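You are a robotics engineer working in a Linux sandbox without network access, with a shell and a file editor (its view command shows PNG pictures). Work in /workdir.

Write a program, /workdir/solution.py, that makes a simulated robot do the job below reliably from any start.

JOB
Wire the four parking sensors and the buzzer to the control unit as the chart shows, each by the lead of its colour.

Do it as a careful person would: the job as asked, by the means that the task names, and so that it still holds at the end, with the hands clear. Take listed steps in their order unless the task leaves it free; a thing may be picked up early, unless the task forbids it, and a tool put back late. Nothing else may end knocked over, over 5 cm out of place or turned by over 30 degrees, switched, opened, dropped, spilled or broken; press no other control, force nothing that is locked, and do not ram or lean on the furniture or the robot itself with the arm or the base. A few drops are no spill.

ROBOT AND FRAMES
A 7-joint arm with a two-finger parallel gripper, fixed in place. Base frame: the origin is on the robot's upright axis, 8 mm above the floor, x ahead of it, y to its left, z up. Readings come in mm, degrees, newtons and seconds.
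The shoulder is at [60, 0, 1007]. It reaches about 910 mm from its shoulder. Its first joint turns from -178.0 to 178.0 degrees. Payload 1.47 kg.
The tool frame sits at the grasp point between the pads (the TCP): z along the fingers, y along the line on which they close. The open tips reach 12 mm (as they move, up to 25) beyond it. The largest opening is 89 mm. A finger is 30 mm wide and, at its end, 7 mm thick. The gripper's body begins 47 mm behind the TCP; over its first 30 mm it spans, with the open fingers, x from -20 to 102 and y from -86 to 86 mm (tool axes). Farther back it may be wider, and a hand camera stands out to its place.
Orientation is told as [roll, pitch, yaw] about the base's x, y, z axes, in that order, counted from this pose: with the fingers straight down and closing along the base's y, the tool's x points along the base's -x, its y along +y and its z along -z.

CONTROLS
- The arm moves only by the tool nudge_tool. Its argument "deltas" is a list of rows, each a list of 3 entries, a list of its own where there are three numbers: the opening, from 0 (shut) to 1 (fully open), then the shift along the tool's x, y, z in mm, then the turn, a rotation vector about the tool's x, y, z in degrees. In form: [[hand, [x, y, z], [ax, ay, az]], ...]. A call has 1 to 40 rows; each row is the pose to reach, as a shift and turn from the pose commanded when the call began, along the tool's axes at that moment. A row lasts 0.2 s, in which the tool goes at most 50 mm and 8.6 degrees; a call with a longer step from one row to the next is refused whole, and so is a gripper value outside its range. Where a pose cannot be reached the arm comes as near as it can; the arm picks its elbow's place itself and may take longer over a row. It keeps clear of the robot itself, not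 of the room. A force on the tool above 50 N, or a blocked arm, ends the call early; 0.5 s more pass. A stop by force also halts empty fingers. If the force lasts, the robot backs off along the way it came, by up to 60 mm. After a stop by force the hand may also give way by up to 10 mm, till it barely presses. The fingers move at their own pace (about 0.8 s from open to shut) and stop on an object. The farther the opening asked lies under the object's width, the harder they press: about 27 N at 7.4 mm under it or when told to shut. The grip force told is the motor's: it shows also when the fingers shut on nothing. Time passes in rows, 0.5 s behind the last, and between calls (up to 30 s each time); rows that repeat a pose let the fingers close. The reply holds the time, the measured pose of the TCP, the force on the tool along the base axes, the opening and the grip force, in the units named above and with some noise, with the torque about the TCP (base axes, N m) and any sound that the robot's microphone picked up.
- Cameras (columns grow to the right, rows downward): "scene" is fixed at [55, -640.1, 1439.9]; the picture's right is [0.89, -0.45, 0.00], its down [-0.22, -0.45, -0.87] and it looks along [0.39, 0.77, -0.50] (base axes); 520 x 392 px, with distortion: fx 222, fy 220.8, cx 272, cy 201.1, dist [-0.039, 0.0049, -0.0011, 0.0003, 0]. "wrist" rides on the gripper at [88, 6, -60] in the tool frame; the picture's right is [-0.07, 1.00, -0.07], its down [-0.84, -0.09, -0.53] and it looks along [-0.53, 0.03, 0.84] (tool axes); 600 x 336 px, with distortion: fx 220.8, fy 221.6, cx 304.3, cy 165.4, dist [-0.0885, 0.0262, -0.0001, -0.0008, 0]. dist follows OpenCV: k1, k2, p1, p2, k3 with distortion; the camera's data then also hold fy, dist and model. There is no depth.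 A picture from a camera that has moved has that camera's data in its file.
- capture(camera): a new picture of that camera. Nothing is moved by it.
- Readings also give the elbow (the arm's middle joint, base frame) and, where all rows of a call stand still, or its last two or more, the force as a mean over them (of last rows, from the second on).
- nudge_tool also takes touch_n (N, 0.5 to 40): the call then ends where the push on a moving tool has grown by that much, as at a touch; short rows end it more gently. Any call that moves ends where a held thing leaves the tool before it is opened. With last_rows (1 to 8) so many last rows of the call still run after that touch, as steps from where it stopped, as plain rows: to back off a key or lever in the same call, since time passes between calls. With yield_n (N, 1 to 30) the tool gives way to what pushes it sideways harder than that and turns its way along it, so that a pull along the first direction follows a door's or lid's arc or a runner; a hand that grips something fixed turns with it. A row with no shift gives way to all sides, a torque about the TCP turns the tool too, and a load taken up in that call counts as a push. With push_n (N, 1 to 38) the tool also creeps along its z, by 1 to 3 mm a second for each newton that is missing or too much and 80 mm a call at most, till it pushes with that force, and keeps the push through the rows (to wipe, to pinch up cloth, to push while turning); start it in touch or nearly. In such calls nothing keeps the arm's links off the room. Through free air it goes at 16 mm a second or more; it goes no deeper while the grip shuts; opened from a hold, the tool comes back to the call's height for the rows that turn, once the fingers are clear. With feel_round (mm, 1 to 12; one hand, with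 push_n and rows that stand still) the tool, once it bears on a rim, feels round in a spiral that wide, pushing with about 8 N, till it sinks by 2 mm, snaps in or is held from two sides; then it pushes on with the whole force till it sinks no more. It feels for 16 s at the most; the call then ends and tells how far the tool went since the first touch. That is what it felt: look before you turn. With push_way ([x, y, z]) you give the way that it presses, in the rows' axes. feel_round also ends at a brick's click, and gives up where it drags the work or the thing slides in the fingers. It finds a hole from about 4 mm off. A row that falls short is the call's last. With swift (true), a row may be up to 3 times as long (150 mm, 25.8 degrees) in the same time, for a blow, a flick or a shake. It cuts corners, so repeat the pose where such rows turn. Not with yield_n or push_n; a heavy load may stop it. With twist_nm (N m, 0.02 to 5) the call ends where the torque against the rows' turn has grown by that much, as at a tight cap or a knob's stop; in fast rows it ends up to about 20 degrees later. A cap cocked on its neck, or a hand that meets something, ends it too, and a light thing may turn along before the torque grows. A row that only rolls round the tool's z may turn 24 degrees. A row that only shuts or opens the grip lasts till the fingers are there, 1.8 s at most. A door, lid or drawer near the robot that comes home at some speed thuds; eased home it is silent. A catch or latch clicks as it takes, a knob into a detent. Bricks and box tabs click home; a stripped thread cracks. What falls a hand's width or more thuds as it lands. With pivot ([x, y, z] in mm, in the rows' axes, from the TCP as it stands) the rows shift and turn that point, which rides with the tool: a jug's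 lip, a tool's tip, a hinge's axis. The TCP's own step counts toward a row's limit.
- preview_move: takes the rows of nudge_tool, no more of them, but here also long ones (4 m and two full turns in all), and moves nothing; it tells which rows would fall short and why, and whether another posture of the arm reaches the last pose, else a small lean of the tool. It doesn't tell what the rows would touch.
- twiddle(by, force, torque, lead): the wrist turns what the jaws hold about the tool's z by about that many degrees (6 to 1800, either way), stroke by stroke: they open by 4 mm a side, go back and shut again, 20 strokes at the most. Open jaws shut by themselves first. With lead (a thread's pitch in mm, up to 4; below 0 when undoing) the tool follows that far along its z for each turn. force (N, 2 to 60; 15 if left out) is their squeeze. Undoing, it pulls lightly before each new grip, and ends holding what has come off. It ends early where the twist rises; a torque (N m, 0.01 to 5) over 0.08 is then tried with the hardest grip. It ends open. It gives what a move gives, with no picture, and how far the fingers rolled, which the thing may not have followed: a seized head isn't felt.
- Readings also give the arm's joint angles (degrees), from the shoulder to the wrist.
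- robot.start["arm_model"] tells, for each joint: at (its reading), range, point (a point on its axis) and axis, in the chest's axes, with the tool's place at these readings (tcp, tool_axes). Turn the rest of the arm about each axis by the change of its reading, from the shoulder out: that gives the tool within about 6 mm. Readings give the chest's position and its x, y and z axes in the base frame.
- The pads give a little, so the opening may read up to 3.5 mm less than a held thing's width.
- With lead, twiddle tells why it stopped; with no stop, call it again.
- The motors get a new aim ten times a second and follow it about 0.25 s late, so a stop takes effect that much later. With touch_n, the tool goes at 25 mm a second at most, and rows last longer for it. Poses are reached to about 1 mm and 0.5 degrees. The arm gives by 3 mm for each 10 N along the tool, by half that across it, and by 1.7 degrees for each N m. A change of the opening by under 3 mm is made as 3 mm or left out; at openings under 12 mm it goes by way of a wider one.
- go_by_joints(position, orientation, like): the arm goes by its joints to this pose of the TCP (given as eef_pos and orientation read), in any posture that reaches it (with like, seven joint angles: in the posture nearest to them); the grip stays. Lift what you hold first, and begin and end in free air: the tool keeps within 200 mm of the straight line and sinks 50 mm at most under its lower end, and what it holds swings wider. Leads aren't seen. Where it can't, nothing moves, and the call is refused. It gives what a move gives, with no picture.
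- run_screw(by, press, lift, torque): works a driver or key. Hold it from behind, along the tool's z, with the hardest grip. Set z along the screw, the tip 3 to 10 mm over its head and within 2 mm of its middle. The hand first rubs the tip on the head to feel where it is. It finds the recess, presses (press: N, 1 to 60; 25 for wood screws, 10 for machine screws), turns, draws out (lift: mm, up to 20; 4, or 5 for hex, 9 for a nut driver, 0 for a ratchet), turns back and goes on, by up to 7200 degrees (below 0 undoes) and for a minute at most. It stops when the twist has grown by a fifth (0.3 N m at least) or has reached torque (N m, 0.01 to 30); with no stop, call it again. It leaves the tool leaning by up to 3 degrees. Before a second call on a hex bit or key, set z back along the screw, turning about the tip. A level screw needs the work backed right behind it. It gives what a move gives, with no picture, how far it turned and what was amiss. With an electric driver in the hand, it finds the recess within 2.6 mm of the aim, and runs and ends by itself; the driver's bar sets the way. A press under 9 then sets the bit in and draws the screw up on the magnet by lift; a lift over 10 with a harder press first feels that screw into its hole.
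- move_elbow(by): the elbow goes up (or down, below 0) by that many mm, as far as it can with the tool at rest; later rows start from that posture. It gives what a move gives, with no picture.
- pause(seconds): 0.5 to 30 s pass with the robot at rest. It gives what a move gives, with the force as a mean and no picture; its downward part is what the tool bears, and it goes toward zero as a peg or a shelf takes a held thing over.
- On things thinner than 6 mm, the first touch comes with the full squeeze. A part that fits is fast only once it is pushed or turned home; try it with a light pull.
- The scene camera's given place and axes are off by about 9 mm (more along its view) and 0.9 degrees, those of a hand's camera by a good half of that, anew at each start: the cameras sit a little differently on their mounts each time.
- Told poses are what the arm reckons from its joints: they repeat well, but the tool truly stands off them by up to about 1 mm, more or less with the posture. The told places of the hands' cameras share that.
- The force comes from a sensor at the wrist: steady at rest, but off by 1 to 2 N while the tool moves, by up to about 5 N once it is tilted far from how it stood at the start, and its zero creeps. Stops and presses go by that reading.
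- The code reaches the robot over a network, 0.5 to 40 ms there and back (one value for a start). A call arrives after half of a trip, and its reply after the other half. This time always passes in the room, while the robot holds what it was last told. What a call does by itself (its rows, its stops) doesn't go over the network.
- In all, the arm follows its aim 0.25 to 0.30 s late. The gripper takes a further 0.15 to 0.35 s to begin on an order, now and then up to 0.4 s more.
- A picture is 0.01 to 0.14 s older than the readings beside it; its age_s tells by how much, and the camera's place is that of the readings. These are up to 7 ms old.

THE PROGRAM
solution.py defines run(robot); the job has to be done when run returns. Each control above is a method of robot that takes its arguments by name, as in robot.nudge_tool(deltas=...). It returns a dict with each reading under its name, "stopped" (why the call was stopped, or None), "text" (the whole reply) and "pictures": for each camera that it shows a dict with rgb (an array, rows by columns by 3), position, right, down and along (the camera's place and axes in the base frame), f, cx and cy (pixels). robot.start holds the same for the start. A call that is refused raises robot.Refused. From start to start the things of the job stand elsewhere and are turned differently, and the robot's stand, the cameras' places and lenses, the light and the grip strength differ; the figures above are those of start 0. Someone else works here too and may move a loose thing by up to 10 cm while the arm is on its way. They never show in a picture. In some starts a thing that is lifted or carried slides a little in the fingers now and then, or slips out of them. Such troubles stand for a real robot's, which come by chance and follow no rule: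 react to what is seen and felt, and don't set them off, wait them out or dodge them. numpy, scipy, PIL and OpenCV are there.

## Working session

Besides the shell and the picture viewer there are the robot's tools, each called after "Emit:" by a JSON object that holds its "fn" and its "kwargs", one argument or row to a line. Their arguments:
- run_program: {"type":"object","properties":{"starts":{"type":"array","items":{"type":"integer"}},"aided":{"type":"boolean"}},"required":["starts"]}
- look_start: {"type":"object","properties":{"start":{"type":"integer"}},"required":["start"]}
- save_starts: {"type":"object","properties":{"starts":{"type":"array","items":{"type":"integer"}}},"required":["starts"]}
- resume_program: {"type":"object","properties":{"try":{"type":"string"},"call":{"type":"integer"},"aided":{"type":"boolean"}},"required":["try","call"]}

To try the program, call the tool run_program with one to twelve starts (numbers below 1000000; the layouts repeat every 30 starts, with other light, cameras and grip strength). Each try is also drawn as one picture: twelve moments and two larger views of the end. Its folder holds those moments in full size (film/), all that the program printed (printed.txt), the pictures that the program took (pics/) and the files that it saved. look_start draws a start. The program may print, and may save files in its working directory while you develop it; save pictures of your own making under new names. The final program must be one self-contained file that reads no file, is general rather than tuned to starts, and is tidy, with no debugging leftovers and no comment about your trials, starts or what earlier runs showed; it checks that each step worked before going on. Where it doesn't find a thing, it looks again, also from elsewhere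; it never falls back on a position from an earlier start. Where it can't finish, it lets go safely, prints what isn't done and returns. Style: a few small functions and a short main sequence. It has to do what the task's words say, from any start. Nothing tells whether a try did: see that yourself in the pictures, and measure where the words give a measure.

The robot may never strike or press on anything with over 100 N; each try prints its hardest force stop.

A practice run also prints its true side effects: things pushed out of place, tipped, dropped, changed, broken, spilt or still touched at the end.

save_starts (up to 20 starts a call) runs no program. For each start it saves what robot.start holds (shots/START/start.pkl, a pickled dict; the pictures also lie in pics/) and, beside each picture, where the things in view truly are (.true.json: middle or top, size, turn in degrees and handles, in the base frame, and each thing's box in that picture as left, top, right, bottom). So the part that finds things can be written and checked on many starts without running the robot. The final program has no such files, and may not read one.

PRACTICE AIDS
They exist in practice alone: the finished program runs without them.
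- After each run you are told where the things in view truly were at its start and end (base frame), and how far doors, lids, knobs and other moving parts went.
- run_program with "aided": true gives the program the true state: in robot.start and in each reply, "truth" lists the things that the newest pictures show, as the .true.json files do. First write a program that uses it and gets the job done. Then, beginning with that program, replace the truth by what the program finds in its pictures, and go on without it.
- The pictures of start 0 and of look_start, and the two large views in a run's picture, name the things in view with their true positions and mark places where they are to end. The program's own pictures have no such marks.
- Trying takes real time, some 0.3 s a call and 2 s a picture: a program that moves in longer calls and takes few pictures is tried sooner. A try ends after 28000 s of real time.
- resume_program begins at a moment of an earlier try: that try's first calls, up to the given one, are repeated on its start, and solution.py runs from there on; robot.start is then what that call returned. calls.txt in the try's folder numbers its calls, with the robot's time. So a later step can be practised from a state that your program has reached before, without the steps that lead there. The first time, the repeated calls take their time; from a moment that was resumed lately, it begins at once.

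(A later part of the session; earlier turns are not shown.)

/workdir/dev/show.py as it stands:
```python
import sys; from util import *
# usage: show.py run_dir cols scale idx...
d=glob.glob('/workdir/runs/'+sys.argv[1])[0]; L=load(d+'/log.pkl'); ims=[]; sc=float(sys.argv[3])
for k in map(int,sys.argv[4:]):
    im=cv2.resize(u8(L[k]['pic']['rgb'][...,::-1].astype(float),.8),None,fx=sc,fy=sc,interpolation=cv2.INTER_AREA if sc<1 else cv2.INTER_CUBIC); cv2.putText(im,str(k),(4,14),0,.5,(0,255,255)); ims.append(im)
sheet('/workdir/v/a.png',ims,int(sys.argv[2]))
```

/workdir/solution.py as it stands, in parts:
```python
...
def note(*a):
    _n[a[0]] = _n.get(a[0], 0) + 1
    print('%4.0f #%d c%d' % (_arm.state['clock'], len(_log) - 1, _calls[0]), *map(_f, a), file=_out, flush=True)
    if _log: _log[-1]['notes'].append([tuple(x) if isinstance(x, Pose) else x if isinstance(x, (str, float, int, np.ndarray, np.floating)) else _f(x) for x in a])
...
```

```bash
cd /workdir; grep -v "push\|ease\|again\|hover" $(ls -d runs/* | tail -1)/log.txt | cut -c6-140 | head -80
```

```text
#-1 c16 pressed [-30.5 -2.0 8.4] [15.5 0.6 0.4]
#-1 c34 pressed [-33.0 -1.0 11.2] [15.9 0.1 0.4]
#-1 c51 pressed [-28.1 2.4 10.7] [15.5 0.1 -0.1]
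#-1 c66 pressed [-3.3 -0.9 0.3] [20.0 -1.1 -0.1]
#-1 c74 HEARD pop
#-1 c81 pressed [-1.1 -0.5 -0.2] [21.1 -0.1 0.1]
#-1 c100 pressed [-30.7 2.4 6.0] [15.7 -0.2 -0.3]
#-1 c118 pressed [-29.9 0.0 7.1] [15.5 -0.7 0.0]
#-1 c134 pressed [-0.0 0.3 -0.1] [21.1 -0.9 -0.4]
#-1 c151 pressed [-29.2 4.7 7.0] [15.1 -0.7 0.3]
#-1 c169 pressed [-30.9 4.0 7.9] [15.8 -1.3 0.7]
#1 c180 seated C=0.00 r=0.00
#3 c186 end red 0.78 [-22.0 22.0 48.0]
#3 c186 end white 0.44 [-186.0 184.0 12.0]
#3 c186 end white 0.36 [-172.0 170.0 12.0]
#6 c198 find 0.06 0.05
#6 c198 CONNECT red B [-22.0 22.0 0.0] None
#6 c198 hold 24.16 (<[-82.0 76.0 25.5] [340.0 0.0 0.0]> 13.00 4) [148.0 0.0 0.0]
#6 c198 pinch
#6 c205 lay <[-199.1 70.7 70.0] [-20.0 0.1 0.0]> [-60.0 20.0 70.3]
#8 c217 end red 0.85 [-100.0 42.0 12.0]
#8 c217 end white 0.74 [-178.0 178.0 12.0]
#8 c217 end white 0.46 [-266.0 38.0 12.0]
#11 c227 find 0.87 0.65
#11 c227 fit 0.09 [-98.6 45.6 8.7 42.4 -0.1 32.7 0.0]
#11 c227 CONNECT red B [-100.0 42.0 0.0] <[-98.6 45.6 8.7] [42.4 -0.1 0.0]>
#11 c227 hold inf None None
#11 c227 hold 4.90 (<[-105.4 53.2 34.1] [-47.6 24.0 -0.1]> 42 28.00) [-1.0 -0.0 -27.3]
#11 c227 pinch
#11 c235 lay <[-156.9 47.7 70.0] [-48.1 24.3 0.0]> [-150.0 40.0 44.7]
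#13 c247 end red 0.80 [-138.0 30.0 12.0]
#13 c247 end white 0.72 [-178.0 178.0 12.0]
#13 c247 end white 0.44 [-266.0 40.0 12.0]
#16 c257 find 0.86 0.66
#16 c257 fit 0.06 [-136.0 33.5 8.3 41.1 0.6 5.5 0.1]
#16 c257 CONNECT red B [-138.0 30.0 0.0] <[-136.0 33.5 8.3] [41.1 0.6 0.0]>
#16 c257 hold 12.04 (<[-142.8 27.6 29.2] [41.1 12.6 0.0]> 27 15.00) [4.3 -0.0 -22.3]
#16 c257 hold 6.28 (<[-210.0 112.0 25.5] [320.0 0.0 0.0]> 13.00 4) [82.0 0.0 0.0]
#16 c257 pinch
#16 c266 lay <[-134.8 160.7 70.0] [-79.6 -0.0 0.0]> [-120.0 80.0 70.0]
#18 c278 end red 0.63 [-82.0 40.0 12.0]
#18 c278 end white 0.72 [-178.0 176.0 12.0]
#18 c278 end white 0.47 [-266.0 38.0 12.0]
#21 c288 find 0.60 0.39
#21 c288 fit 0.06 [-84.8 42.0 7.6 -6.7 -0.0 5.7 -0.1]
#21 c288 CONNECT red B [-82.0 40.0 0.0] <[-84.8 42.0 7.6] [-6.7 -0.0 0.0]>
#21 c288 hold 28.53 (<[-93.6 43.0 29.1] [-6.7 12.0 0.0]> 27 15.00) [4.2 0.0 -22.8]
#21 c288 hold 9.10 (<[-83.6 52.1 33.0] [-96.7 24.0 -0.0]> 42 28.00) [-1.0 -0.0 -27.3]
#21 c288 pinch
#21 c298 lay <[-75.5 109.2 70.0] [-116.9 24.1 0.0]> [-80.1 100.1 44.7]
#21 c299 TROUBLE stopped in row 6: the force on the tool changed by as much as was asked; the commanded pose now lies on the row's line
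#23 c311 end red 0.79 [-80.0 94.0 12.0]
#23 c311 end white 0.75 [-178.0 176.0 12.0]
#23 c311 end white 0.45 [-186.0 190.0 12.0]
#26 c321 find 0.85 0.70
#26 c321 fit 0.02 [-77.6 96.2 10.2 10.3 -6.9 -17.3 0.0]
#26 c321 CONNECT red B [-80.0 94.0 0.0] <[-77.6 96.2 10.2] [10.3 -6.9 0.0]>
#26 c321 hold inf None None
#26 c321 hold 5.59 (<[-76.4 106.7 35.3] [-79.7 24.0 -6.9]> 42 28.00) [-1.0 0.0 -27.3]
#26 c321 pinch
#26 c329 lay <[-62.6 50.4 70.0] [-59.8 24.3 0.0]> [-57.5 41.5 44.7]
#28 c341 end red 0.77 [-68.0 38.0 12.0]
#28 c341 end white 0.74 [-178.0 176.0 12.0]
#28 c341 end white 0.45 [-186.0 190.0 12.0]
#31 c351 find 0.67 0.63
#31 c351 fit 0.10 [-69.0 38.9 15.0 -7.9 -35.7 33.5 -0.1]
#31 c351 CONNECT red B [-68.0 38.0 0.0] <[-69.0 38.9 15.0] [-7.9 -35.7 0.0]>
#31 c351 hold 32.07 (<[-69.1 38.9 33.7] [-7.9 -17.7 0.0]> 27 15.00) [5.8 0.0 -17.8]
#31 c351 hold 9.76 (<[-112.0 64.0 25.5] [300.0 0.0 0.0]> 13.00 4) [44.0 0.0 0.0]
#31 c351 pinch
#31 c359 lay <[-173.7 68.3 70.0] [-40.0 0.1 0.0]> [-140.0 40.0 70.1]
#33 c371 end red 0.81 [-74.0 44.0 12.0]
#33 c371 end white 0.75 [-178.0 176.0 12.0]
#33 c371 end white 0.46 [-186.0 190.0 12.0]
#36 c381 find 0.86 0.64
#36 c381 fit 0.04 [-178.2 176.7 9.3 -56.2 0.6 12.5 -0.4]
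#36 c381 CONNECT white buzzer [-178.0 176.0 0.0] <[-178.2 176.7 9.3] [-56.2 0.6 0.0]>
#36 c381 hold 6.55 (<[-183.3 184.2 29.2] [-56.2 12.6 0.0]> 27 15.00) [4.5 -0.0 -21.4]
#37 c386 fit 0.04 [-177.8 177.0 8.7 -54.5 -2.9 2.4 -0.5]
#37 c386 hold 2.68 (<[-182.4 183.4 28.6] [-54.5 9.1 0.0]> 27 15.00) [4.6 0.0 -20.8]
```

```bash
cd /workdir; grep -v "push\|ease\|again\|hover\| end \|find\|hold\|pinch\|MISS\|CONNECT" runs/038_start234/log.txt | cut -c6-120 | tail -n +26; grep -B4 "passed its" runs/038_start234/moves.txt | cut -c1-150;  grep -B1 ease runs/038_start234/log.txt | grep push | cut -c10-70; cd dev; python3 show.py 038_start234 3 0.7 13 31 37 
```

```text
#37 c386 fit 0.04 [-177.8 177.0 8.7 -54.5 -2.9 2.4 -0.5]
#37 c390 carry 5.09 -305.47 0
#37 c391 TROUBLE stopped in row 15: the force on the tool changed by as much as was asked; the commanded pose now l
#42 c412 fit 0.04 [-261.3 37.5 11.4 112.2 6.2 -37.7 -0.2]
#43 c416 fit 0.06 [-260.8 37.5 10.4 113.1 2.6 -31.3 -0.3]
#43 c422 carry 1.88 -113.07 0
#43 c486 lay <[-217.0 -55.9 105.9] [39.9 11.9 0.0]> [-210.0 -50.1 86.6]
#48 c508 fit 0.05 [-191.8 -64.9 8.2 -173.7 -0.5 5.5 -0.3]
#49 c513 fit 0.06 [-191.8 -64.9 8.3 -173.8 -1.5 5.2 -0.5]
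#49 c517 carry 3.10 -186.24 0
#49 c518 TROUBLE stopped in row 10: the held thing left the tool; the commanded pose is now the measured one
#54 c540 fit 0.05 [-175.0 -80.6 9.8 149.3 0.5 51.9 -0.4]
#54 c547 lay <[-214.5 -101.4 70.0] [-120.8 24.0 0.0]> [-219.8 -110.1 44.7]
#59 c569 fit 0.03 [-81.6 115.1 8.0 -21.7 0.8 -5.3 -0.3]
#60 c574 fit 0.03 [-81.4 115.0 8.2 -21.4 0.8 -4.8 -0.4]
#60 c580 carry 6.02 -338.62 0
#60 c640 lay <[-144.7 25.8 108.2] [40.0 6.0 0.0]> [-139.9 29.9 86.0]
#65 c662 fit 0.03 [-147.3 4.0 10.2 116.4 9.9 5.3 -0.3]
#66 c667 fit 0.03 [-147.7 3.6 10.5 117.4 9.0 -7.5 -0.5]
#66 c672 carry 1.96 -117.38 0
#71 c702 fit 0.05 [-80.0 -10.5 12.7 -11.5 -18.7 40.0 -0.1]
#71 c708 lay <[-190.3 162.1 70.0] [-50.1 0.2 0.0]> [-130.0 90.0 70.3]
#76 c730 fit 0.21 [-125.4 35.2 10.7 167.2 -7.2 70.5 0.1]
#76 c737 lay <[-240.2 139.7 70.0] [-49.9 0.3 0.0]> [-190.0 80.0 70.4]
c429 push [-17.2 1.4 3.8] -0.95 [-156.9 63.2] False
c439 push [-25.3 2.6 6.7] -0.94 [-154.0 67.7] False
c447 push [-18.0 2.1 6.2] -0.77 [-156.3 63.1] False
c456 push [-18.5 2.1 4.7] -0.84 [-157.0 70.1] False
c464 push [-24.6 2.3 5.9] -0.99 [-152.5 66.2] False
c472 push [-19.6 2.7 5.3] -0.32 [-158.4 64.9] False
c483 push [-32.7 0.7 2.3] 3.46 [-155.9 57.7] False
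c588 push [-17.9 2.3 3.7] 0.68 [-156.0 67.2] False
c595 push [-17.7 2.4 4.1] 1.03 [-155.6 69.6] False
c602 push [-17.7 1.7 4.4] 0.52 [-155.6 65.3] False
c609 push [-16.5 2.2 4.0] 0.85 [-156.0 72.8] False
c616 push [-18.9 3.0 4.5] 0.46 [-153.6 67.2] False
c625 push [-18.2 3.0 4.3] 1.42 [-158.1 67.0] False
c637 push [-33.8 2.5 3.7] 7.81 [-155.1 59.6] False
c682 push [-22.7 2.0 5.4] 9.20 [-154.6 67.2] True
```

View /workdir/v/a.png

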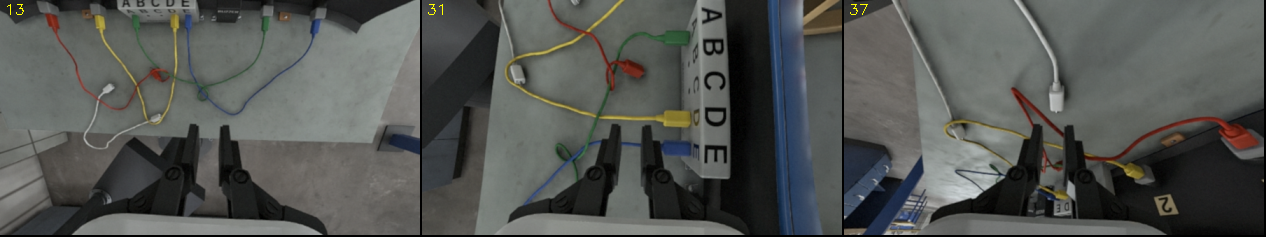

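```bash
cd /workdir/dev; python3 mkfinal.py; cp final.py ../solution.py; cp final.py final_v3.py; grep -c "note(" ../solution.py
```

```text
big plan_lay_down 23
unused def run
unused def __init__
unused def __init__
1214 lines
0
```

Emit:
{"fn": "run_program", "kwargs": {
  "starts": [302,306,309,311,314,315,317,318,320,322,324,325]
}}

```text
start 302: the program ran to its end; ended at 1189 s after 673 calls; force stops 0; side effects: none; picture: runs/039_start302/film.png
truly, at the start (base frame, mm): red lead middle [225.0, 604.0, 754.0]; red plug middle [294.0, 462.0, 757.0], turned 22.0 degrees; red plug middle [331.0, 481.0, 757.0], turned 79.0 degrees; yellow lead middle [274.0, 637.0, 752.0]; yellow plug middle [370.0, 510.0, 757.0], turned 49.0 degrees; yellow plug middle [400.0, 539.0, 757.0], turned 35.0 degrees; green lead middle [553.0, 259.0, 752.0]; green plug middle [459.0, 381.0, 757.0], turned -86.0 degrees; green plug middle [505.0, 418.0, 757.0], turned 119.0 degrees; blue lead middle [465.0, 230.0, 752.0]; blue plug middle [343.0, 324.0, 757.0], turned -74.0 degrees; blue plug middle [379.0, 368.0, 757.0], turned 25.0 degrees; white lead middle [199.0, 578.0, 753.0]; white plug middle [217.0, 424.0, 757.0], turned -154.0 degrees; white plug middle [261.0, 426.0, 757.0], turned -165.0 degrees
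truly, at the end (base frame, mm): red lead middle [250.0, 538.0, 765.0]; red plug middle [427.0, 533.0, 794.0], turned 136.0 degrees; red plug middle [275.0, 721.0, 794.0], turned -57.0 degrees; yellow lead middle [295.0, 522.0, 765.0]; yellow plug middle [350.0, 629.0, 794.0], turned -166.0 degrees; yellow plug middle [467.0, 483.0, 794.0], turned 136.0 degrees; green lead middle [398.0, 361.0, 766.0]; green plug middle [601.0, 317.0, 794.0], turned 121.0 degrees; green plug middle [407.0, 558.0, 794.0], turned -51.0 degrees; blue lead middle [491.0, 277.0, 770.0]; blue plug middle [488.0, 458.0, 794.0], turned -52.0 degrees; blue plug middle [676.0, 224.0, 794.0], turned -21.0 degrees; white lead middle [362.0, 382.0, 766.0]; white plug middle [545.0, 387.0, 794.0], turned 131.0 degrees; white plug middle [447.0, 508.0, 794.0], turned 130.0 degrees

start 306: the program ran to its end; ended at 1401 s after 764 calls; force stops 0; side effects: none; picture: runs/039_start306/film.png
truly, at the start (base frame, mm): red lead middle [688.0, 92.0, 740.0]; red plug middle [570.0, 10.0, 745.0], turned -171.0 degrees; red plug middle [597.0, -51.0, 745.0], turned -116.0 degrees; yellow lead middle [639.0, -127.0, 740.0]; yellow plug middle [470.0, -191.0, 745.0], turned -3.0 degrees; yellow plug middle [528.0, -181.0, 745.0], turned -95.0 degrees; green lead middle [399.0, -374.0, 740.0]; green plug middle [524.0, -260.0, 745.0], turned 20.0 degrees; green plug middle [533.0, -307.0, 745.0], turned -164.0 degrees; blue lead middle [280.0, -386.0, 740.0]; blue plug middle [355.0, -258.0, 745.0], turned -61.0 degrees; blue plug middle [390.0, -261.0, 745.0], turned -46.0 degrees; white lead middle [469.0, -9.0, 740.0]; white plug middle [375.0, -102.0, 745.0], turned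 -152.0 degrees; white plug middle [431.0, -174.0, 745.0], turned -97.0 degrees
truly, at the end (base frame, mm): red lead middle [445.0, -282.0, 755.0]; red plug middle [381.0, -493.0, 783.0], turned -133.0 degrees; red plug middle [639.0, -191.0, 782.0], turned 102.0 degrees; yellow lead middle [667.0, -97.0, 753.0]; yellow plug middle [597.0, -239.0, 783.0], turned 120.0 degrees; yellow plug middle [718.0, -98.0, 783.0], turned 131.0 degrees; green lead middle [527.0, -247.0, 763.0]; green plug middle [660.0, -167.0, 783.0], turned -118.0 degrees; green plug middle [459.0, -401.0, 783.0], turned 49.0 degrees; blue lead middle [620.0, -126.0, 764.0]; blue plug middle [796.0, -7.0, 783.0], turned 49.0 degrees; blue plug middle [576.0, -264.0, 783.0], turned -132.0 degrees; white lead middle [469.0, -176.0, 752.0]; white plug middle [618.0, -215.0, 782.0], turned -139.0 degrees; white plug middle [517.0, -333.0, 782.0], turned 55.0 degrees
A step did not work: the fingers did not get it

start 309: the program ran to its end; ended at 1308 s after 720 calls; force stops 0; side effects: none; picture: runs/039_start309/film.png
truly, at the start (base frame, mm): red lead middle [656.0, -57.0, 752.0]; red plug middle [511.0, -131.0, 757.0], turned -141.0 degrees; red plug middle [547.0, -146.0, 757.0], turned -107.0 degrees; yellow lead middle [696.0, -120.0, 752.0]; yellow plug middle [575.0, -199.0, 757.0], turned -88.0 degrees; yellow plug middle [587.0, -240.0, 757.0], turned -64.0 degrees; green lead middle [448.0, -401.0, 769.0]; green plug middle [514.0, -251.0, 757.0], turned 108.0 degrees; green plug middle [523.0, -293.0, 757.0], turned 137.0 degrees; blue lead middle [404.0, -363.0, 752.0]; blue plug middle [430.0, -205.0, 757.0], turned 157.0 degrees; blue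 plug middle [470.0, -217.0, 757.0], turned 19.0 degrees; white lead middle [538.0, -21.0, 752.0]; white plug middle [390.0, -144.0, 757.0], turned 79.0 degrees; white plug middle [476.0, -73.0, 757.0], turned 113.0 degrees
truly, at the end (base frame, mm): red lead middle [696.0, -71.0, 770.0]; red plug middle [638.0, -224.0, 794.0], turned -94.0 degrees; red plug middle [796.0, -41.0, 794.0], turned -135.0 degrees; yellow lead middle [666.0, -105.0, 764.0]; yellow plug middle [718.0, -132.0, 795.0], turned 51.0 degrees; yellow plug middle [596.0, -273.0, 794.0], turned 55.0 degrees; green lead middle [507.0, -257.0, 764.0]; green plug middle [457.0, -434.0, 795.0], turned 49.0 degrees; green plug middle [659.0, -200.0, 795.0], turned 53.0 degrees; blue lead middle [432.0, -383.0, 775.0]; blue plug middle [575.0, -297.0, 794.0], turned -128.0 degrees; blue plug middle [379.0, -525.0, 795.0], turned 122.0 degrees; white lead middle [455.0, -203.0, 766.0]; white plug middle [516.0, -366.0, 794.0], turned 52.0 degrees; white plug middle [617.0, -249.0, 794.0], turned 58.0 degrees

start 311: the program ran to its end; ended at 1201 s after 693 calls; force stops 0; side effects: none; picture: runs/039_start311/film.png
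truly, at the start (base frame, mm): red lead middle [469.0, 533.0, 740.0]; red plug middle [385.0, 406.0, 744.0], turned -146.0 degrees; red plug middle [439.0, 379.0, 744.0], turned -137.0 degrees; yellow lead middle [484.0, 476.0, 739.0]; yellow plug middle [460.0, 327.0, 744.0], turned 32.0 degrees; yellow plug middle [500.0, 314.0, 744.0], turned 104.0 degrees; green lead middle [453.0, 51.0, 741.0]; green plug middle [456.0, 229.0, 744.0], turned -100.0 degrees; green plug middle [526.0, 176.0, 744.0], turned -167.0 degrees; blue lead middle [424.0, 68.0, 739.0]; blue plug middle [362.0, 219.0, 744.0], turned -136.0 degrees; blue plug middle [416.0, 218.0, 744.0], turned 131.0 degrees; white lead middle [242.0, 428.0, 739.0]; white plug middle [258.0, 267.0, 744.0], turned 162.0 degrees; white plug middle [353.0, 309.0, 744.0], turned -106.0 degrees
truly, at the end (base frame, mm): red lead middle [402.0, 467.0, 771.0]; red plug middle [529.0, 335.0, 781.0], turned 12.0 degrees; red plug middle [512.0, 577.0, 781.0], turned -85.0 degrees; yellow lead middle [391.0, 364.0, 752.0]; yellow plug middle [520.0, 457.0, 781.0], turned -175.0 degrees; yellow plug middle [534.0, 271.0, 781.0], turned -21.0 degrees; green lead middle [493.0, 173.0, 762.0]; green plug middle [550.0, 59.0, 782.0], turned 96.0 degrees; green plug middle [527.0, 367.0, 781.0], turned -102.0 degrees; blue lead middle [458.0, 84.0, 768.0]; blue plug middle [537.0, 239.0, 781.0], turned -92.0 degrees; blue plug middle [558.0, -61.0, 781.0], turned 93.0 degrees; white lead middle [385.0, 221.0, 753.0]; white plug middle [543.0, 148.0, 781.0], turned 98.0 degrees; white plug middle [532.0, 303.0, 781.0], turned 162.0 degrees

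start 314: the program ran to its end; ended at 1209 s after 675 calls; force stops 0; side effects: none; picture: runs/039_start314/film.png
truly, at the start (base frame, mm): red lead middle [646.0, -16.0, 747.0]; red plug middle [499.0, -96.0, 749.0], turned -118.0 degrees; red plug middle [535.0, -118.0, 749.0], turned -150.0 degrees; yellow lead middle [610.0, -85.0, 745.0]; yellow plug middle [521.0, -217.0, 749.0], turned 166.0 degrees; yellow plug middle [558.0, -237.0, 749.0], turned 150.0 degrees; green lead middle [349.0, -310.0, 744.0]; green plug middle [422.0, -168.0, 749.0], turned -70.0 degrees; green plug middle [457.0, -192.0, 749.0], turned 82.0 degrees; blue lead middle [203.0, -393.0, 745.0]; blue plug middle [306.0, -265.0, 749.0], turned 17.0 degrees; blue plug middle [341.0, -318.0, 749.0], turned -137.0 degrees; white lead middle [673.0, 30.0, 745.0]; white plug middle [506.0, 14.0, 749.0], turned 131.0 degrees; white plug middle [532.0, -21.0, 750.0], turned 180.0 degrees
truly, at the end (base frame, mm): red lead middle [575.0, -79.0, 759.0]; red plug middle [578.0, -248.0, 786.0], turned 112.0 degrees; red plug middle [768.0, -97.0, 786.0], turned -144.0 degrees; yellow lead middle [556.0, -121.0, 757.0]; yellow plug middle [674.0, -172.0, 786.0], turned -170.0 degrees; yellow plug middle [528.0, -287.0, 786.0], turned 77.0 degrees; green lead middle [420.0, -233.0, 763.0]; green plug middle [603.0, -228.0, 787.0], turned -172.0 degrees; green plug middle [361.0, -420.0, 786.0], turned 34.0 degrees; blue lead middle [319.0, -308.0, 764.0]; blue plug middle [503.0, -308.0, 787.0], turned -159.0 degrees; blue plug middle [267.0, -494.0, 787.0], turned 40.0 degrees; white lead middle [477.0, -185.0, 759.0]; white plug middle [431.0, -364.0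, 786.0], turned 34.0 degrees; white plug middle [553.0, -267.0, 786.0], turned 47.0 degrees

start 315: the program ran to its end; ended at 1192 s after 665 calls; force stops 0; side effects: none; picture: runs/039_start315/film.png
truly, at the start (base frame, mm): red lead middle [787.0, -12.0, 734.0]; red plug middle [655.0, -67.0, 738.0], turned 165.0 degrees; red plug middle [665.0, -134.0, 738.0], turned -80.0 degrees; yellow lead middle [773.0, -185.0, 752.0]; yellow plug middle [622.0, -212.0, 738.0], turned 126.0 degrees; yellow plug middle [633.0, -253.0, 738.0], turned 57.0 degrees; green lead middle [418.0, -493.0, 734.0]; green plug middle [488.0, -367.0, 738.0], turned -174.0 degrees; green plug middle [508.0, -370.0, 738.0], turned -35.0 degrees; blue lead middle [416.0, -341.0, 734.0]; blue plug middle [456.0, -195.0, 738.0], turned -140.0 degrees; blue plug middle [517.0, -222.0, 738.0], turned -102.0 degrees; white lead middle [615.0, -25.0, 734.0]; white plug middle [508.0, -143.0, 738.0], turned -109.0 degrees; white plug middle [494.0, -123.0, 738.0], turned -97.0 degrees
truly, at the end (base frame, mm): red lead middle [686.0, -70.0, 745.0]; red plug middle [698.0, -259.0, 776.0], turned 178.0 degrees; red plug middle [871.0, -89.0, 776.0], turned -136.0 degrees; yellow lead middle [677.0, -129.0, 746.0]; yellow plug middle [785.0, -173.0, 776.0], turned -137.0 degrees; yellow plug middle [652.0, -303.0, 776.0], turned 43.0 degrees; green lead middle [540.0, -265.0, 752.0]; green plug middle [721.0, -236.0, 776.0], turned -164.0 degrees; green plug middle [500.0, -452.0, 776.0], turned 45.0 degrees; blue lead middle [453.0, -355.0, 750.0]; blue plug middle [629.0, -326.0, 776.0], turned -134.0 degrees; blue plug middle [414.0, -536.0, 776.0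], turned 50.0 degrees; white lead middle [522.0, -229.0, 748.0]; white plug middle [675.0, -281.0, 776.0], turned 121.0 degrees; white plug middle [564.0, -389.0, 775.0], turned 53.0 degrees

start 317: the program ran to its end; ended at 1608 s after 883 calls; force stops 0; side effects: none; picture: runs/039_start317/film.png
truly, at the start (base frame, mm): red lead middle [701.0, 72.0, 748.0]; red plug middle [536.0, 40.0, 751.0], turned -179.0 degrees; red plug middle [590.0, -44.0, 752.0], turned -155.0 degrees; yellow lead middle [657.0, 35.0, 747.0]; yellow plug middle [595.0, -112.0, 751.0], turned 72.0 degrees; yellow plug middle [635.0, -123.0, 751.0], turned 70.0 degrees; green lead middle [465.0, -293.0, 747.0]; green plug middle [546.0, -187.0, 751.0], turned 173.0 degrees; green plug middle [556.0, -148.0, 751.0], turned -85.0 degrees; blue lead middle [237.0, -153.0, 745.0]; blue plug middle [371.0, -106.0, 751.0], turned -134.0 degrees; blue plug middle [408.0, -187.0, 751.0], turned -96.0 degrees; white lead middle [626.0, -44.0, 750.0]; white plug middle [471.0, -71.0, 751.0], turned -130.0 degrees; white plug middle [483.0, -111.0, 751.0], turned -66.0 degrees
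truly, at the end (base frame, mm): red lead middle [653.0, -19.0, 767.0]; red plug middle [638.0, -175.0, 789.0], turned 97.0 degrees; red plug middle [821.0, -16.0, 789.0], turned -139.0 degrees; yellow lead middle [579.0, -49.0, 758.0]; yellow plug middle [731.0, -94.0, 789.0], turned 111.0 degrees; yellow plug middle [590.0, -217.0, 788.0], turned 94.0 degrees; green lead middle [506.0, -253.0, 773.0]; green plug middle [429.0, -356.0, 789.0], turned 41.0 degrees; green plug middle [662.0, -154.0, 789.0], turned 162.0 degrees; blue lead middle [403.0, -231.0, 764.0]; blue plug middle [566.0, -238.0, 789.0], turned -147.0 degrees; blue plug middle [339.0, -434.0, 789.0], turned -144.0 degrees; white lead middle [591.0, -136.0, 778.0]; white plug middle [614.0, -196.0, 789.0], turned -177.0 degrees; white plug middle [497.0, -297.0, 789.0], turned 40.0 degrees
A step did not work: stopped in row 9: the held thing left the tool; the commanded pose is now the measured one
A step did not work: the arm can't push here

start 318: the program ran to its end; ended at 1179 s after 660 calls; force stops 0; side effects: none; picture: runs/039_start318/film.png
truly, at the start (base frame, mm): red lead middle [590.0, -174.0, 748.0]; red plug middle [443.0, -137.0, 749.0], turned 93.0 degrees; red plug middle [423.0, -187.0, 749.0], turned 65.0 degrees; yellow lead middle [611.0, -212.0, 760.0]; yellow plug middle [452.0, -274.0, 749.0], turned -44.0 degrees; yellow plug middle [498.0, -275.0, 749.0], turned -59.0 degrees; green lead middle [287.0, -393.0, 746.0]; green plug middle [420.0, -302.0, 749.0], turned 165.0 degrees; green plug middle [432.0, -370.0, 749.0], turned -16.0 degrees; blue lead middle [273.0, -406.0, 746.0]; blue plug middle [302.0, -250.0, 749.0],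 turned 161.0 degrees; blue plug middle [342.0, -261.0, 749.0], turned 135.0 degrees; white lead middle [564.0, 64.0, 744.0]; white plug middle [431.0, -55.0, 749.0], turned -34.0 degrees; white plug middle [550.0, -90.0, 749.0], turned -72.0 degrees
truly, at the end (base frame, mm): red lead middle [618.0, -146.0, 765.0]; red plug middle [531.0, -283.0, 786.0], turned 2.0 degrees; red plug middle [719.0, -129.0, 786.0], turned -102.0 degrees; yellow lead middle [564.0, -172.0, 769.0]; yellow plug middle [626.0, -205.0, 786.0], turned 38.0 degrees; yellow plug middle [481.0, -323.0, 785.0], turned -141.0 degrees; green lead middle [373.0, -334.0, 772.0]; green plug middle [317.0, -457.0, 786.0], turned 40.0 degrees; green plug middle [556.0, -263.0, 786.0], turned -136.0 degrees; blue lead middle [332.0, -384.0, 758.0]; blue plug middle [456.0, -343.0, 786.0], turned -143.0 degrees; blue plug middle [223.0, -533.0, 786.0], turned 46.0 degrees; white lead middle [355.0, -231.0, 758.0]; white plug middle [386.0, -401.0, 786.0], turned 44.0 degrees; white plug middle [506.0, -303.0, 786.0], turned 6.0 degrees

start 320: the program ran to its end; ended at 1392 s after 751 calls; force stops 0; side effects: none; picture: runs/039_start320/film.png
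truly, at the start (base frame, mm): red lead middle [28.0, 617.0, 747.0]; red plug middle [137.0, 542.0, 752.0], turned 120.0 degrees; red plug middle [205.0, 567.0, 752.0], turned 69.0 degrees; yellow lead middle [118.0, 641.0, 749.0]; yellow plug middle [167.0, 515.0, 752.0], turned -44.0 degrees; yellow plug middle [267.0, 545.0, 752.0], turned -29.0 degrees; green lead middle [483.0, 310.0, 748.0]; green plug middle [409.0, 417.0, 758.0], turned 157.0 degrees; green plug middle [376.0, 443.0, 753.0], turned 141.0 degrees; blue lead middle [263.0, 334.0, 747.0]; blue plug middle [217.0, 491.0, 752.0], turned -132.0 degrees; blue plug middle [257.0, 483.0, 752.0], turned -132.0 degrees; white lead middle [-48.0, 584.0, 749.0]; white plug middle [41.0, 453.0, 752.0], turned -120.0 degrees; white plug middle [75.0, 481.0, 752.0], turned -95.0 degrees
truly, at the end (base frame, mm): red lead middle [95.0, 582.0, 761.0]; red plug middle [268.0, 603.0, 790.0], turned -111.0 degrees; red plug middle [100.0, 778.0, 790.0], turned -47.0 degrees; yellow lead middle [119.0, 552.0, 761.0]; yellow plug middle [312.0, 557.0, 790.0], turned -5.0 degrees; yellow plug middle [183.0, 692.0, 790.0], turned -48.0 degrees; green lead middle [277.0, 431.0, 761.0]; green plug middle [459.0, 403.0, 790.0], turned 136.0 degrees; green plug middle [246.0, 626.0, 790.0], turned -68.0 degrees; blue lead middle [340.0, 374.0, 767.0]; blue plug middle [334.0, 534.0, 790.0], turned 10.0 degrees; blue plug middle [542.0, 316.0, 790.0], turned 134.0 degrees; white lead middle [210.0, 462.0, 762.0]; white plug middle [397.0, 468.0, 790.0], turned 133.0 degrees; white plug middle [290.0, 580.0, 789.0], turned -175.0 degrees
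A step did not work: stopped in row 1: the held thing left the tool; the commanded pose is now the measured one

start 322: the program ran to its end; ended at 1504 s after 826 calls; force stops 1, the hardest at 50 N; side effects: none; picture: runs/039_start322/film.png
truly, at the start (base frame, mm): red lead middle [623.0, 78.0, 737.0]; red plug middle [524.0, -48.0, 742.0], turned 68.0 degrees; red plug middle [561.0, -69.0, 742.0], turned -58.0 degrees; yellow lead middle [628.0, -120.0, 738.0]; yellow plug middle [493.0, -201.0, 742.0], turned -58.0 degrees; yellow plug middle [517.0, -221.0, 742.0], turned -81.0 degrees; green lead middle [296.0, -412.0, 737.0]; green plug middle [381.0, -262.0, 742.0], turned 106.0 degrees; green plug middle [406.0, -340.0, 742.0], turned -164.0 degrees; blue lead middle [261.0, -286.0, 739.0]; blue plug middle [356.0, -155.0, 743.0], turned -115.0 degrees; blue plug middle [348.0, -213.0, 742.0], turned -3.0 degrees; white lead middle [593.0, -30.0, 740.0]; white plug middle [437.0, -23.0, 742.0], turned 120.0 degrees; white plug middle [442.0, -65.0, 742.0], turned 113.0 degrees
truly, at the end (base frame, mm): red lead middle [563.0, -85.0, 755.0]; red plug middle [588.0, -225.0, 779.0], turned 38.0 degrees; red plug middle [773.0, -68.0, 779.0], turned -140.0 degrees; yellow lead middle [513.0, -138.0, 753.0]; yellow plug middle [682.0, -146.0, 779.0], turned 107.0 degrees; yellow plug middle [539.0, -267.0, 779.0], turned -140.0 degrees; green lead middle [430.0, -224.0, 753.0]; green plug middle [612.0, -205.0, 779.0], turned -150.0 degrees; green plug middle [376.0, -404.0, 780.0], turned 44.0 degrees; blue lead middle [313.0, -280.0, 751.0]; blue plug middle [514.0, -287.0, 779.0], turned 41.0 degrees; blue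 plug middle [285.0, -482.0, 779.0], turned 40.0 degrees; white lead middle [483.0, -165.0, 760.0]; white plug middle [563.0, -246.0, 779.0], turned 108.0 degrees; white plug middle [445.0, -346.0, 779.0], turned 50.0 degrees

start 324: the program ran to its end; ended at 3077 s after 1695 calls; force stops 0; side effects: none; picture: runs/039_start324/film.png
truly, at the start (base frame, mm): red lead middle [408.0, 307.0, 753.0]; red plug middle [476.0, 166.0, 756.0], turned -142.0 degrees; red plug middle [550.0, 214.0, 756.0], turned -155.0 degrees; yellow lead middle [340.0, 441.0, 751.0]; yellow plug middle [450.0, 302.0, 756.0], turned 134.0 degrees; yellow plug middle [466.0, 403.0, 756.0], turned -18.0 degrees; green lead middle [727.0, 45.0, 751.0]; green plug middle [618.0, 116.0, 756.0], turned -10.0 degrees; green plug middle [614.0, 169.0, 756.0], turned 24.0 degrees; blue lead middle [508.0, -85.0, 750.0]; blue plug middle [481.0, 75.0, 756.0], turned -17.0 degrees; blue plug middle [539.0, 66.0, 756.0], turned -13.0 degrees; white lead middle [179.0, 328.0, 751.0]; white plug middle [332.0, 198.0, 756.0], turned -159.0 degrees; white plug middle [278.0, 309.0, 756.0], turned -47.0 degrees
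truly, at the end (base frame, mm): red lead middle [391.0, 314.0, 752.0]; red plug middle [470.0, 165.0, 756.0], turned 125.0 degrees; red plug middle [502.0, 210.0, 756.0], turned -163.0 degrees; yellow lead middle [333.0, 442.0, 751.0]; yellow plug middle [431.0, 295.0, 756.0], turned 16.0 degrees; yellow plug middle [466.0, 403.0, 756.0], turned -3.0 degrees; green lead middle [723.0, 56.0, 752.0]; green plug middle [615.0, 140.0, 759.0], turned 155.0 degrees; green plug middle [617.0, 179.0, 756.0], turned 149.0 degrees; blue lead middle [508.0, -18.0, 751.0]; blue plug middle [427.0, 113.0, 756.0], turned -56.0 degrees; blue plug middle [528.0, 155.0, 756.0], turned -50.0 degrees; white lead middle [200.0, 317.0, 751.0]; white plug middle [324.0, 177.0, 756.0], turned 86.0 degrees; white plug middle [321.0, 277.0, 756.0], turned -63.0 degrees
A step did not work: something is in the hand's way
A step did not work: something is in the hand's way
A step did not work: something is in the hand's way
A step did not work: something is in the hand's way
A step did not work: something is in the hand's way
A step did not work: something is in the hand's way
A step did not work: stopped in row 1: the held thing left the tool; the commanded pose is now the measured one
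A step did not work: something is in the hand's way
A step did not work: something is in the hand's way
A step did not work: something is in the hand's way
A step did not work: the fingers did not get it
A step did not work: something is in the hand's way
A step did not work: something is in the hand's way
A step did not work: something is in the hand's way
A step did not work: the fingers did not get it
A step did not work: something is in the hand's way
A step did not work: something is in the hand's way
A step did not work: something is in the hand's way
A step did not work: something is in the hand's way
A step did not work: the fingers did not get it
A step did not work: the plug does not lie as it seemed
A step did not work: the plug does not lie as it seemed
A step did not work: something is in the hand's way
A step did not work: something is in the hand's way
A step did not work: something is in the hand's way
A step did not work: something is in the hand's way
A step did not work: something is in the hand's way
A step did not work: something is in the hand's way
A step did not work: the plug does not lie as it seemed
A step did not work: something is in the hand's way
A step did not work: something is in the hand's way
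A step did not work: something is in the hand's way
A step did not work: something is in the hand's way
A step did not work: something is in the hand's way
A step did not work: stopped in row 1: the held thing left the tool; the commanded pose is now the measured one
A step did not work: something is in the hand's way
A step did not work: something is in the hand's way
A step did not work: something is in the hand's way
A step did not work: something is in the hand's way
A step did not work: the fingers did not get it
A step did not work: something is in the hand's way
A step did not work: something is in the hand's way
A step did not work: something is in the hand's way
A step did not work: something is in the hand's way
Not done: no lead is plugged into sensor 1, sensor 2, A, B, C, D, E, buzzer, sensor 3, sensor 4

start 325: the program ran to its end; ended at 1336 s after 734 calls; force stops 0; side effects: none; picture: runs/039_start325/film.png
truly, at the start (base frame, mm): red lead middle [694.0, 183.0, 736.0]; red plug middle [646.0, 51.0, 741.0], turned 161.0 degrees; red plug middle [645.0, 21.0, 741.0], turned -11.0 degrees; yellow lead middle [764.0, 53.0, 736.0]; yellow plug middle [637.0, -46.0, 741.0], turned -92.0 degrees; yellow plug middle [694.0, -69.0, 741.0], turned -102.0 degrees; green lead middle [421.0, -245.0, 736.0]; green plug middle [518.0, -142.0, 741.0], turned -88.0 degrees; green plug middle [583.0, -185.0, 741.0], turned -82.0 degrees; blue lead middle [368.0, -113.0, 736.0]; blue plug middle [496.0, -59.0, 741.0], turned -145.0 degrees; blue plug middle [523.0, -75.0, 741.0], turned 174.0 degrees; white lead middle [568.0, 140.0, 736.0]; white plug middle [443.0, 37.0, 741.0], turned -43.0 degrees; white plug middle [539.0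, -14.0, 741.0], turned -147.0 degrees
truly, at the end (base frame, mm): red lead middle [662.0, 100.0, 749.0]; red plug middle [685.0, -87.0, 778.0], turned 174.0 degrees; red plug middle [850.0, 91.0, 778.0], turned -133.0 degrees; yellow lead middle [600.0, 15.0, 749.0]; yellow plug middle [768.0, 3.0, 779.0], turned -161.0 degrees; yellow plug middle [641.0, -134.0, 779.0], turned -89.0 degrees; green lead middle [510.0, -121.0, 753.0]; green plug middle [497.0, -290.0, 779.0], turned -134.0 degrees; green plug middle [706.0, -64.0, 779.0], turned 54.0 degrees; blue lead middle [452.0, -173.0, 760.0]; blue plug middle [415.0, -378.0, 779.0], turned -133.0 degrees; blue plug middle [620.0, -157.0, 779.0], turned -174.0 degrees; white lead middle [541.0, -37.0, 750.0]; white plug middle [558.0, -224.0, 779.0], turned -69.0 degrees; white plug middle [663.0, -111.0, 778.0], turned 149.0 degrees
A step did not work: the plug does not lie as it seemed
```

```bash
cd /workdir; ls; ls dev parts 2>/dev/null; ls runs | tail -20; cat parts/40_chart.py; cat parts/80_main.py
```

```text
__pycache__
build.sh
dev
parts
pics
runs
shots
solution.py
start0
v
dev:
base.py
cal.pkl
cam.py
chk.py
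cords.pkl
ed.py
final.py
final_v2.py
final_v3.py
h_fin.py
h_fin2.py
h_log.py
h_probe.py
h_pull.py
h_quiet.py
h_res.py
h_snag.py
h_survey.py
h_tmp.py
lg.py
lg.sh
mk.sh
mkcrop.py
mkfinal.py
mkres.sh
mkset.py
mont.py
o1.txt
o2.txt
pl.py
push.py
rep.py
seat.py
seq.py
set.pkl
setv.pkl
show.py
shp.py
sol.py
sol_old.py
stat.py
t1.py
t10.py
t11.py
t12.py
t13.py
t14.py
t15.py
t16.py
t17.py
t18.py
t19.py
t2.py
t20.py
t21.py
t22.py
t23.py
t24.py
t25.py
t26.py
t27.py
t28.py
t29.py
t3.py
t30.py
t31.py
t32.py
t33.py
t34.py
t35.py
t36.py
t37.py
t38.py
t39.py
t4.py
t40.py
t41.py
t42.py
t43.py
t44.py
t45.py
t46.py
t47.py
t5.py
t6.py
t7.py
t8.py
t9.py
util.py

parts:
00_head.py
10_view.py
20_arm.py
30_bumper.py
35_holes.py
40_chart.py
50_plugs.py
60_plan.py
70_act.py
80_main.py
037_start215
037_start220
037_start222
037_start234
037_start241
037_start244
037_start248
038_start234
039_start302
039_start306
039_start309
039_start311
039_start314
039_start315
039_start317
039_start318
039_start320
039_start322
039_start324
039_start325
# ---------------------------------------------------------------- the chart

def glyph(sign, width, height):
    """A dark sign of this size with a light border."""
    ink = cv2.putText(np.zeros((140, 140), np.uint8), sign, (20, 115), cv2.FONT_HERSHEY_SIMPLEX, 4, 255, 11)
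    if sign == "1":
        cv2.line(ink, (40, 115), (88, 115), 255, 11)
    left, top, wide, high = cv2.boundingRect(ink)
    ink = cv2.resize(ink[top:top + high, left:left + wide], (width, height), interpolation=cv2.INTER_AREA)
    return -cv2.GaussianBlur(np.pad(ink, 2).astype(np.float32), (0, 0), 1)


def read_signs(sheet, places, glyphs):
    """A different one of the named glyphs for each place on the sheet, and the worst match."""
    patches = [cv2.getRectSubPix(sheet, (max(g.shape[1] for g in glyphs.values()) + 6, 38), place)
               for place in places]
    scores = np.array([[cv2.matchTemplate(patch, pattern, cv2.TM_CCOEFF_NORMED).max()
                        for pattern in glyphs.values()] for patch in patches])
    rows, picks = linear_sum_assignment(scores, maximize=True)
    return [list(glyphs)[pick] for pick in picks], scores[rows, picks].min()


def chart_rows(view):
    """The two sockets for each colour, or None if the chart can't be read. White gets the two left over."""
    sheet = view.colours(EASEL.at(grid(0, range(300, -220, -1), range(60, -230, -1)))).swapaxes(0, 1)
    sheet = np.nan_to_num(sheet / np.nanmedian(sheet[50:240, 100:440], axis=(0, 1)), nan=1.0)
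    bars = [cv2.minMaxLoc(cv2.blur(mask, (180, 9))) for mask in tint_masks(sheet).values()]
    middles, grey = np.array([bar[3] for bar in bars], float), sheet.mean(axis=2)
    last_signs = {f"sensor {n}": glyph(n, 10, 14) for n in "1234"} | {"buzzer": glyph("R", 15, 17)}
    devices, first = read_signs(grey, middles + [-104, -7], last_signs)
    ports, second = read_signs(grey, middles + [118, -7], {port: glyph(port, 22, 26) for port in "ABCDE"})
    if min(first, second, *(bar[1] for bar in bars)) < 0.45:
        return None
    return dict(zip([*TINTS, "white"], [*map(set, zip(devices, ports)), set(SOCKET_Y) - {*devices, *ports}]))


# ---------------------------------------------------------------- the job

def survey(arm):
    """Find and measure the bumper, and give what its chart says."""
    spot_bumper(arm)
    measure_bumper(arm)
    for eye in ([-170, 0, 400], [-130, -70, 380], [-150, 60, 350], [-200, -30, 330]):
        chart = chart_rows(arm.look_at([150, -30, 260], eye))
        if chart:
            return chart
        note("CHART")
    raise Trouble("the chart can't be read")


def check_sockets(arm, chart, doubtful):
    """Strike off those of the doubtful sockets that do not show a plug of their colour."""
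    views = look_down(arm, aim=-95)
    note("seated", " ".join("%s=%.2f" % (name[-1], seated(views, colour, name)) for colour in chart for name in sorted(chart[colour]) if seated(views, colour, name) < 0.7))
    arm.plugged -= {socket for colour in chart for socket in chart[colour] & doubtful
                    if seated(views, colour, socket) < 0.45}


def work_on(arm, chart, goes):
    """Have one go at a loose plug. Where none shows, check the sockets."""
    overview = look_down(arm)
    job = plan_next(overview, chart, arm.plugged, goes)
    if job:
        goes[job[0]].append(job[1])
        connect(arm, overview, chart, *job)
    else:
        check_sockets(arm, chart, arm.plugged)


def finish(arm, chart):
    """Press all plugs home, and look at those that can't be pressed. Gives whether every socket has its plug."""
    pressed = set()
    for socket in 2 * list(SOCKET_Y):
        if socket in arm.plugged - pressed and attempt(press_again, arm, socket):
            pressed.add(socket)
    attempt(free_hand, arm)
    attempt(check_sockets, arm, chart, arm.plugged - pressed)
    if arm.plugged - pressed:
        print("Not done: no last press on the plug in", ", ".join(sorted(arm.plugged - pressed)))
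    return not arm.unplugged


def attempt(step, arm, *details):
    """What the step gives, or None if it went wrong."""
    try:
        return step(arm, *details)
    except (Trouble, arm.robot.Refused) as trouble:
        note("TROUBLE", trouble)
        print("A step did not work:", trouble)
        return None


def run(robot):
    arm, chart, goes = Arm(robot), None, defaultdict(list)
    arm.grip(RESTING)
    for _ in range(4):
        chart = chart or attempt(survey, arm)
    for _ in range(MOST_GOES if chart else 0):
        attempt(work_on, arm, chart, goes)
        attempt(free_hand, arm)
        if not arm.unplugged and finish(arm, chart):
            return
    print("Not done: no lead is plugged into", ", ".join(arm.unplugged))
```

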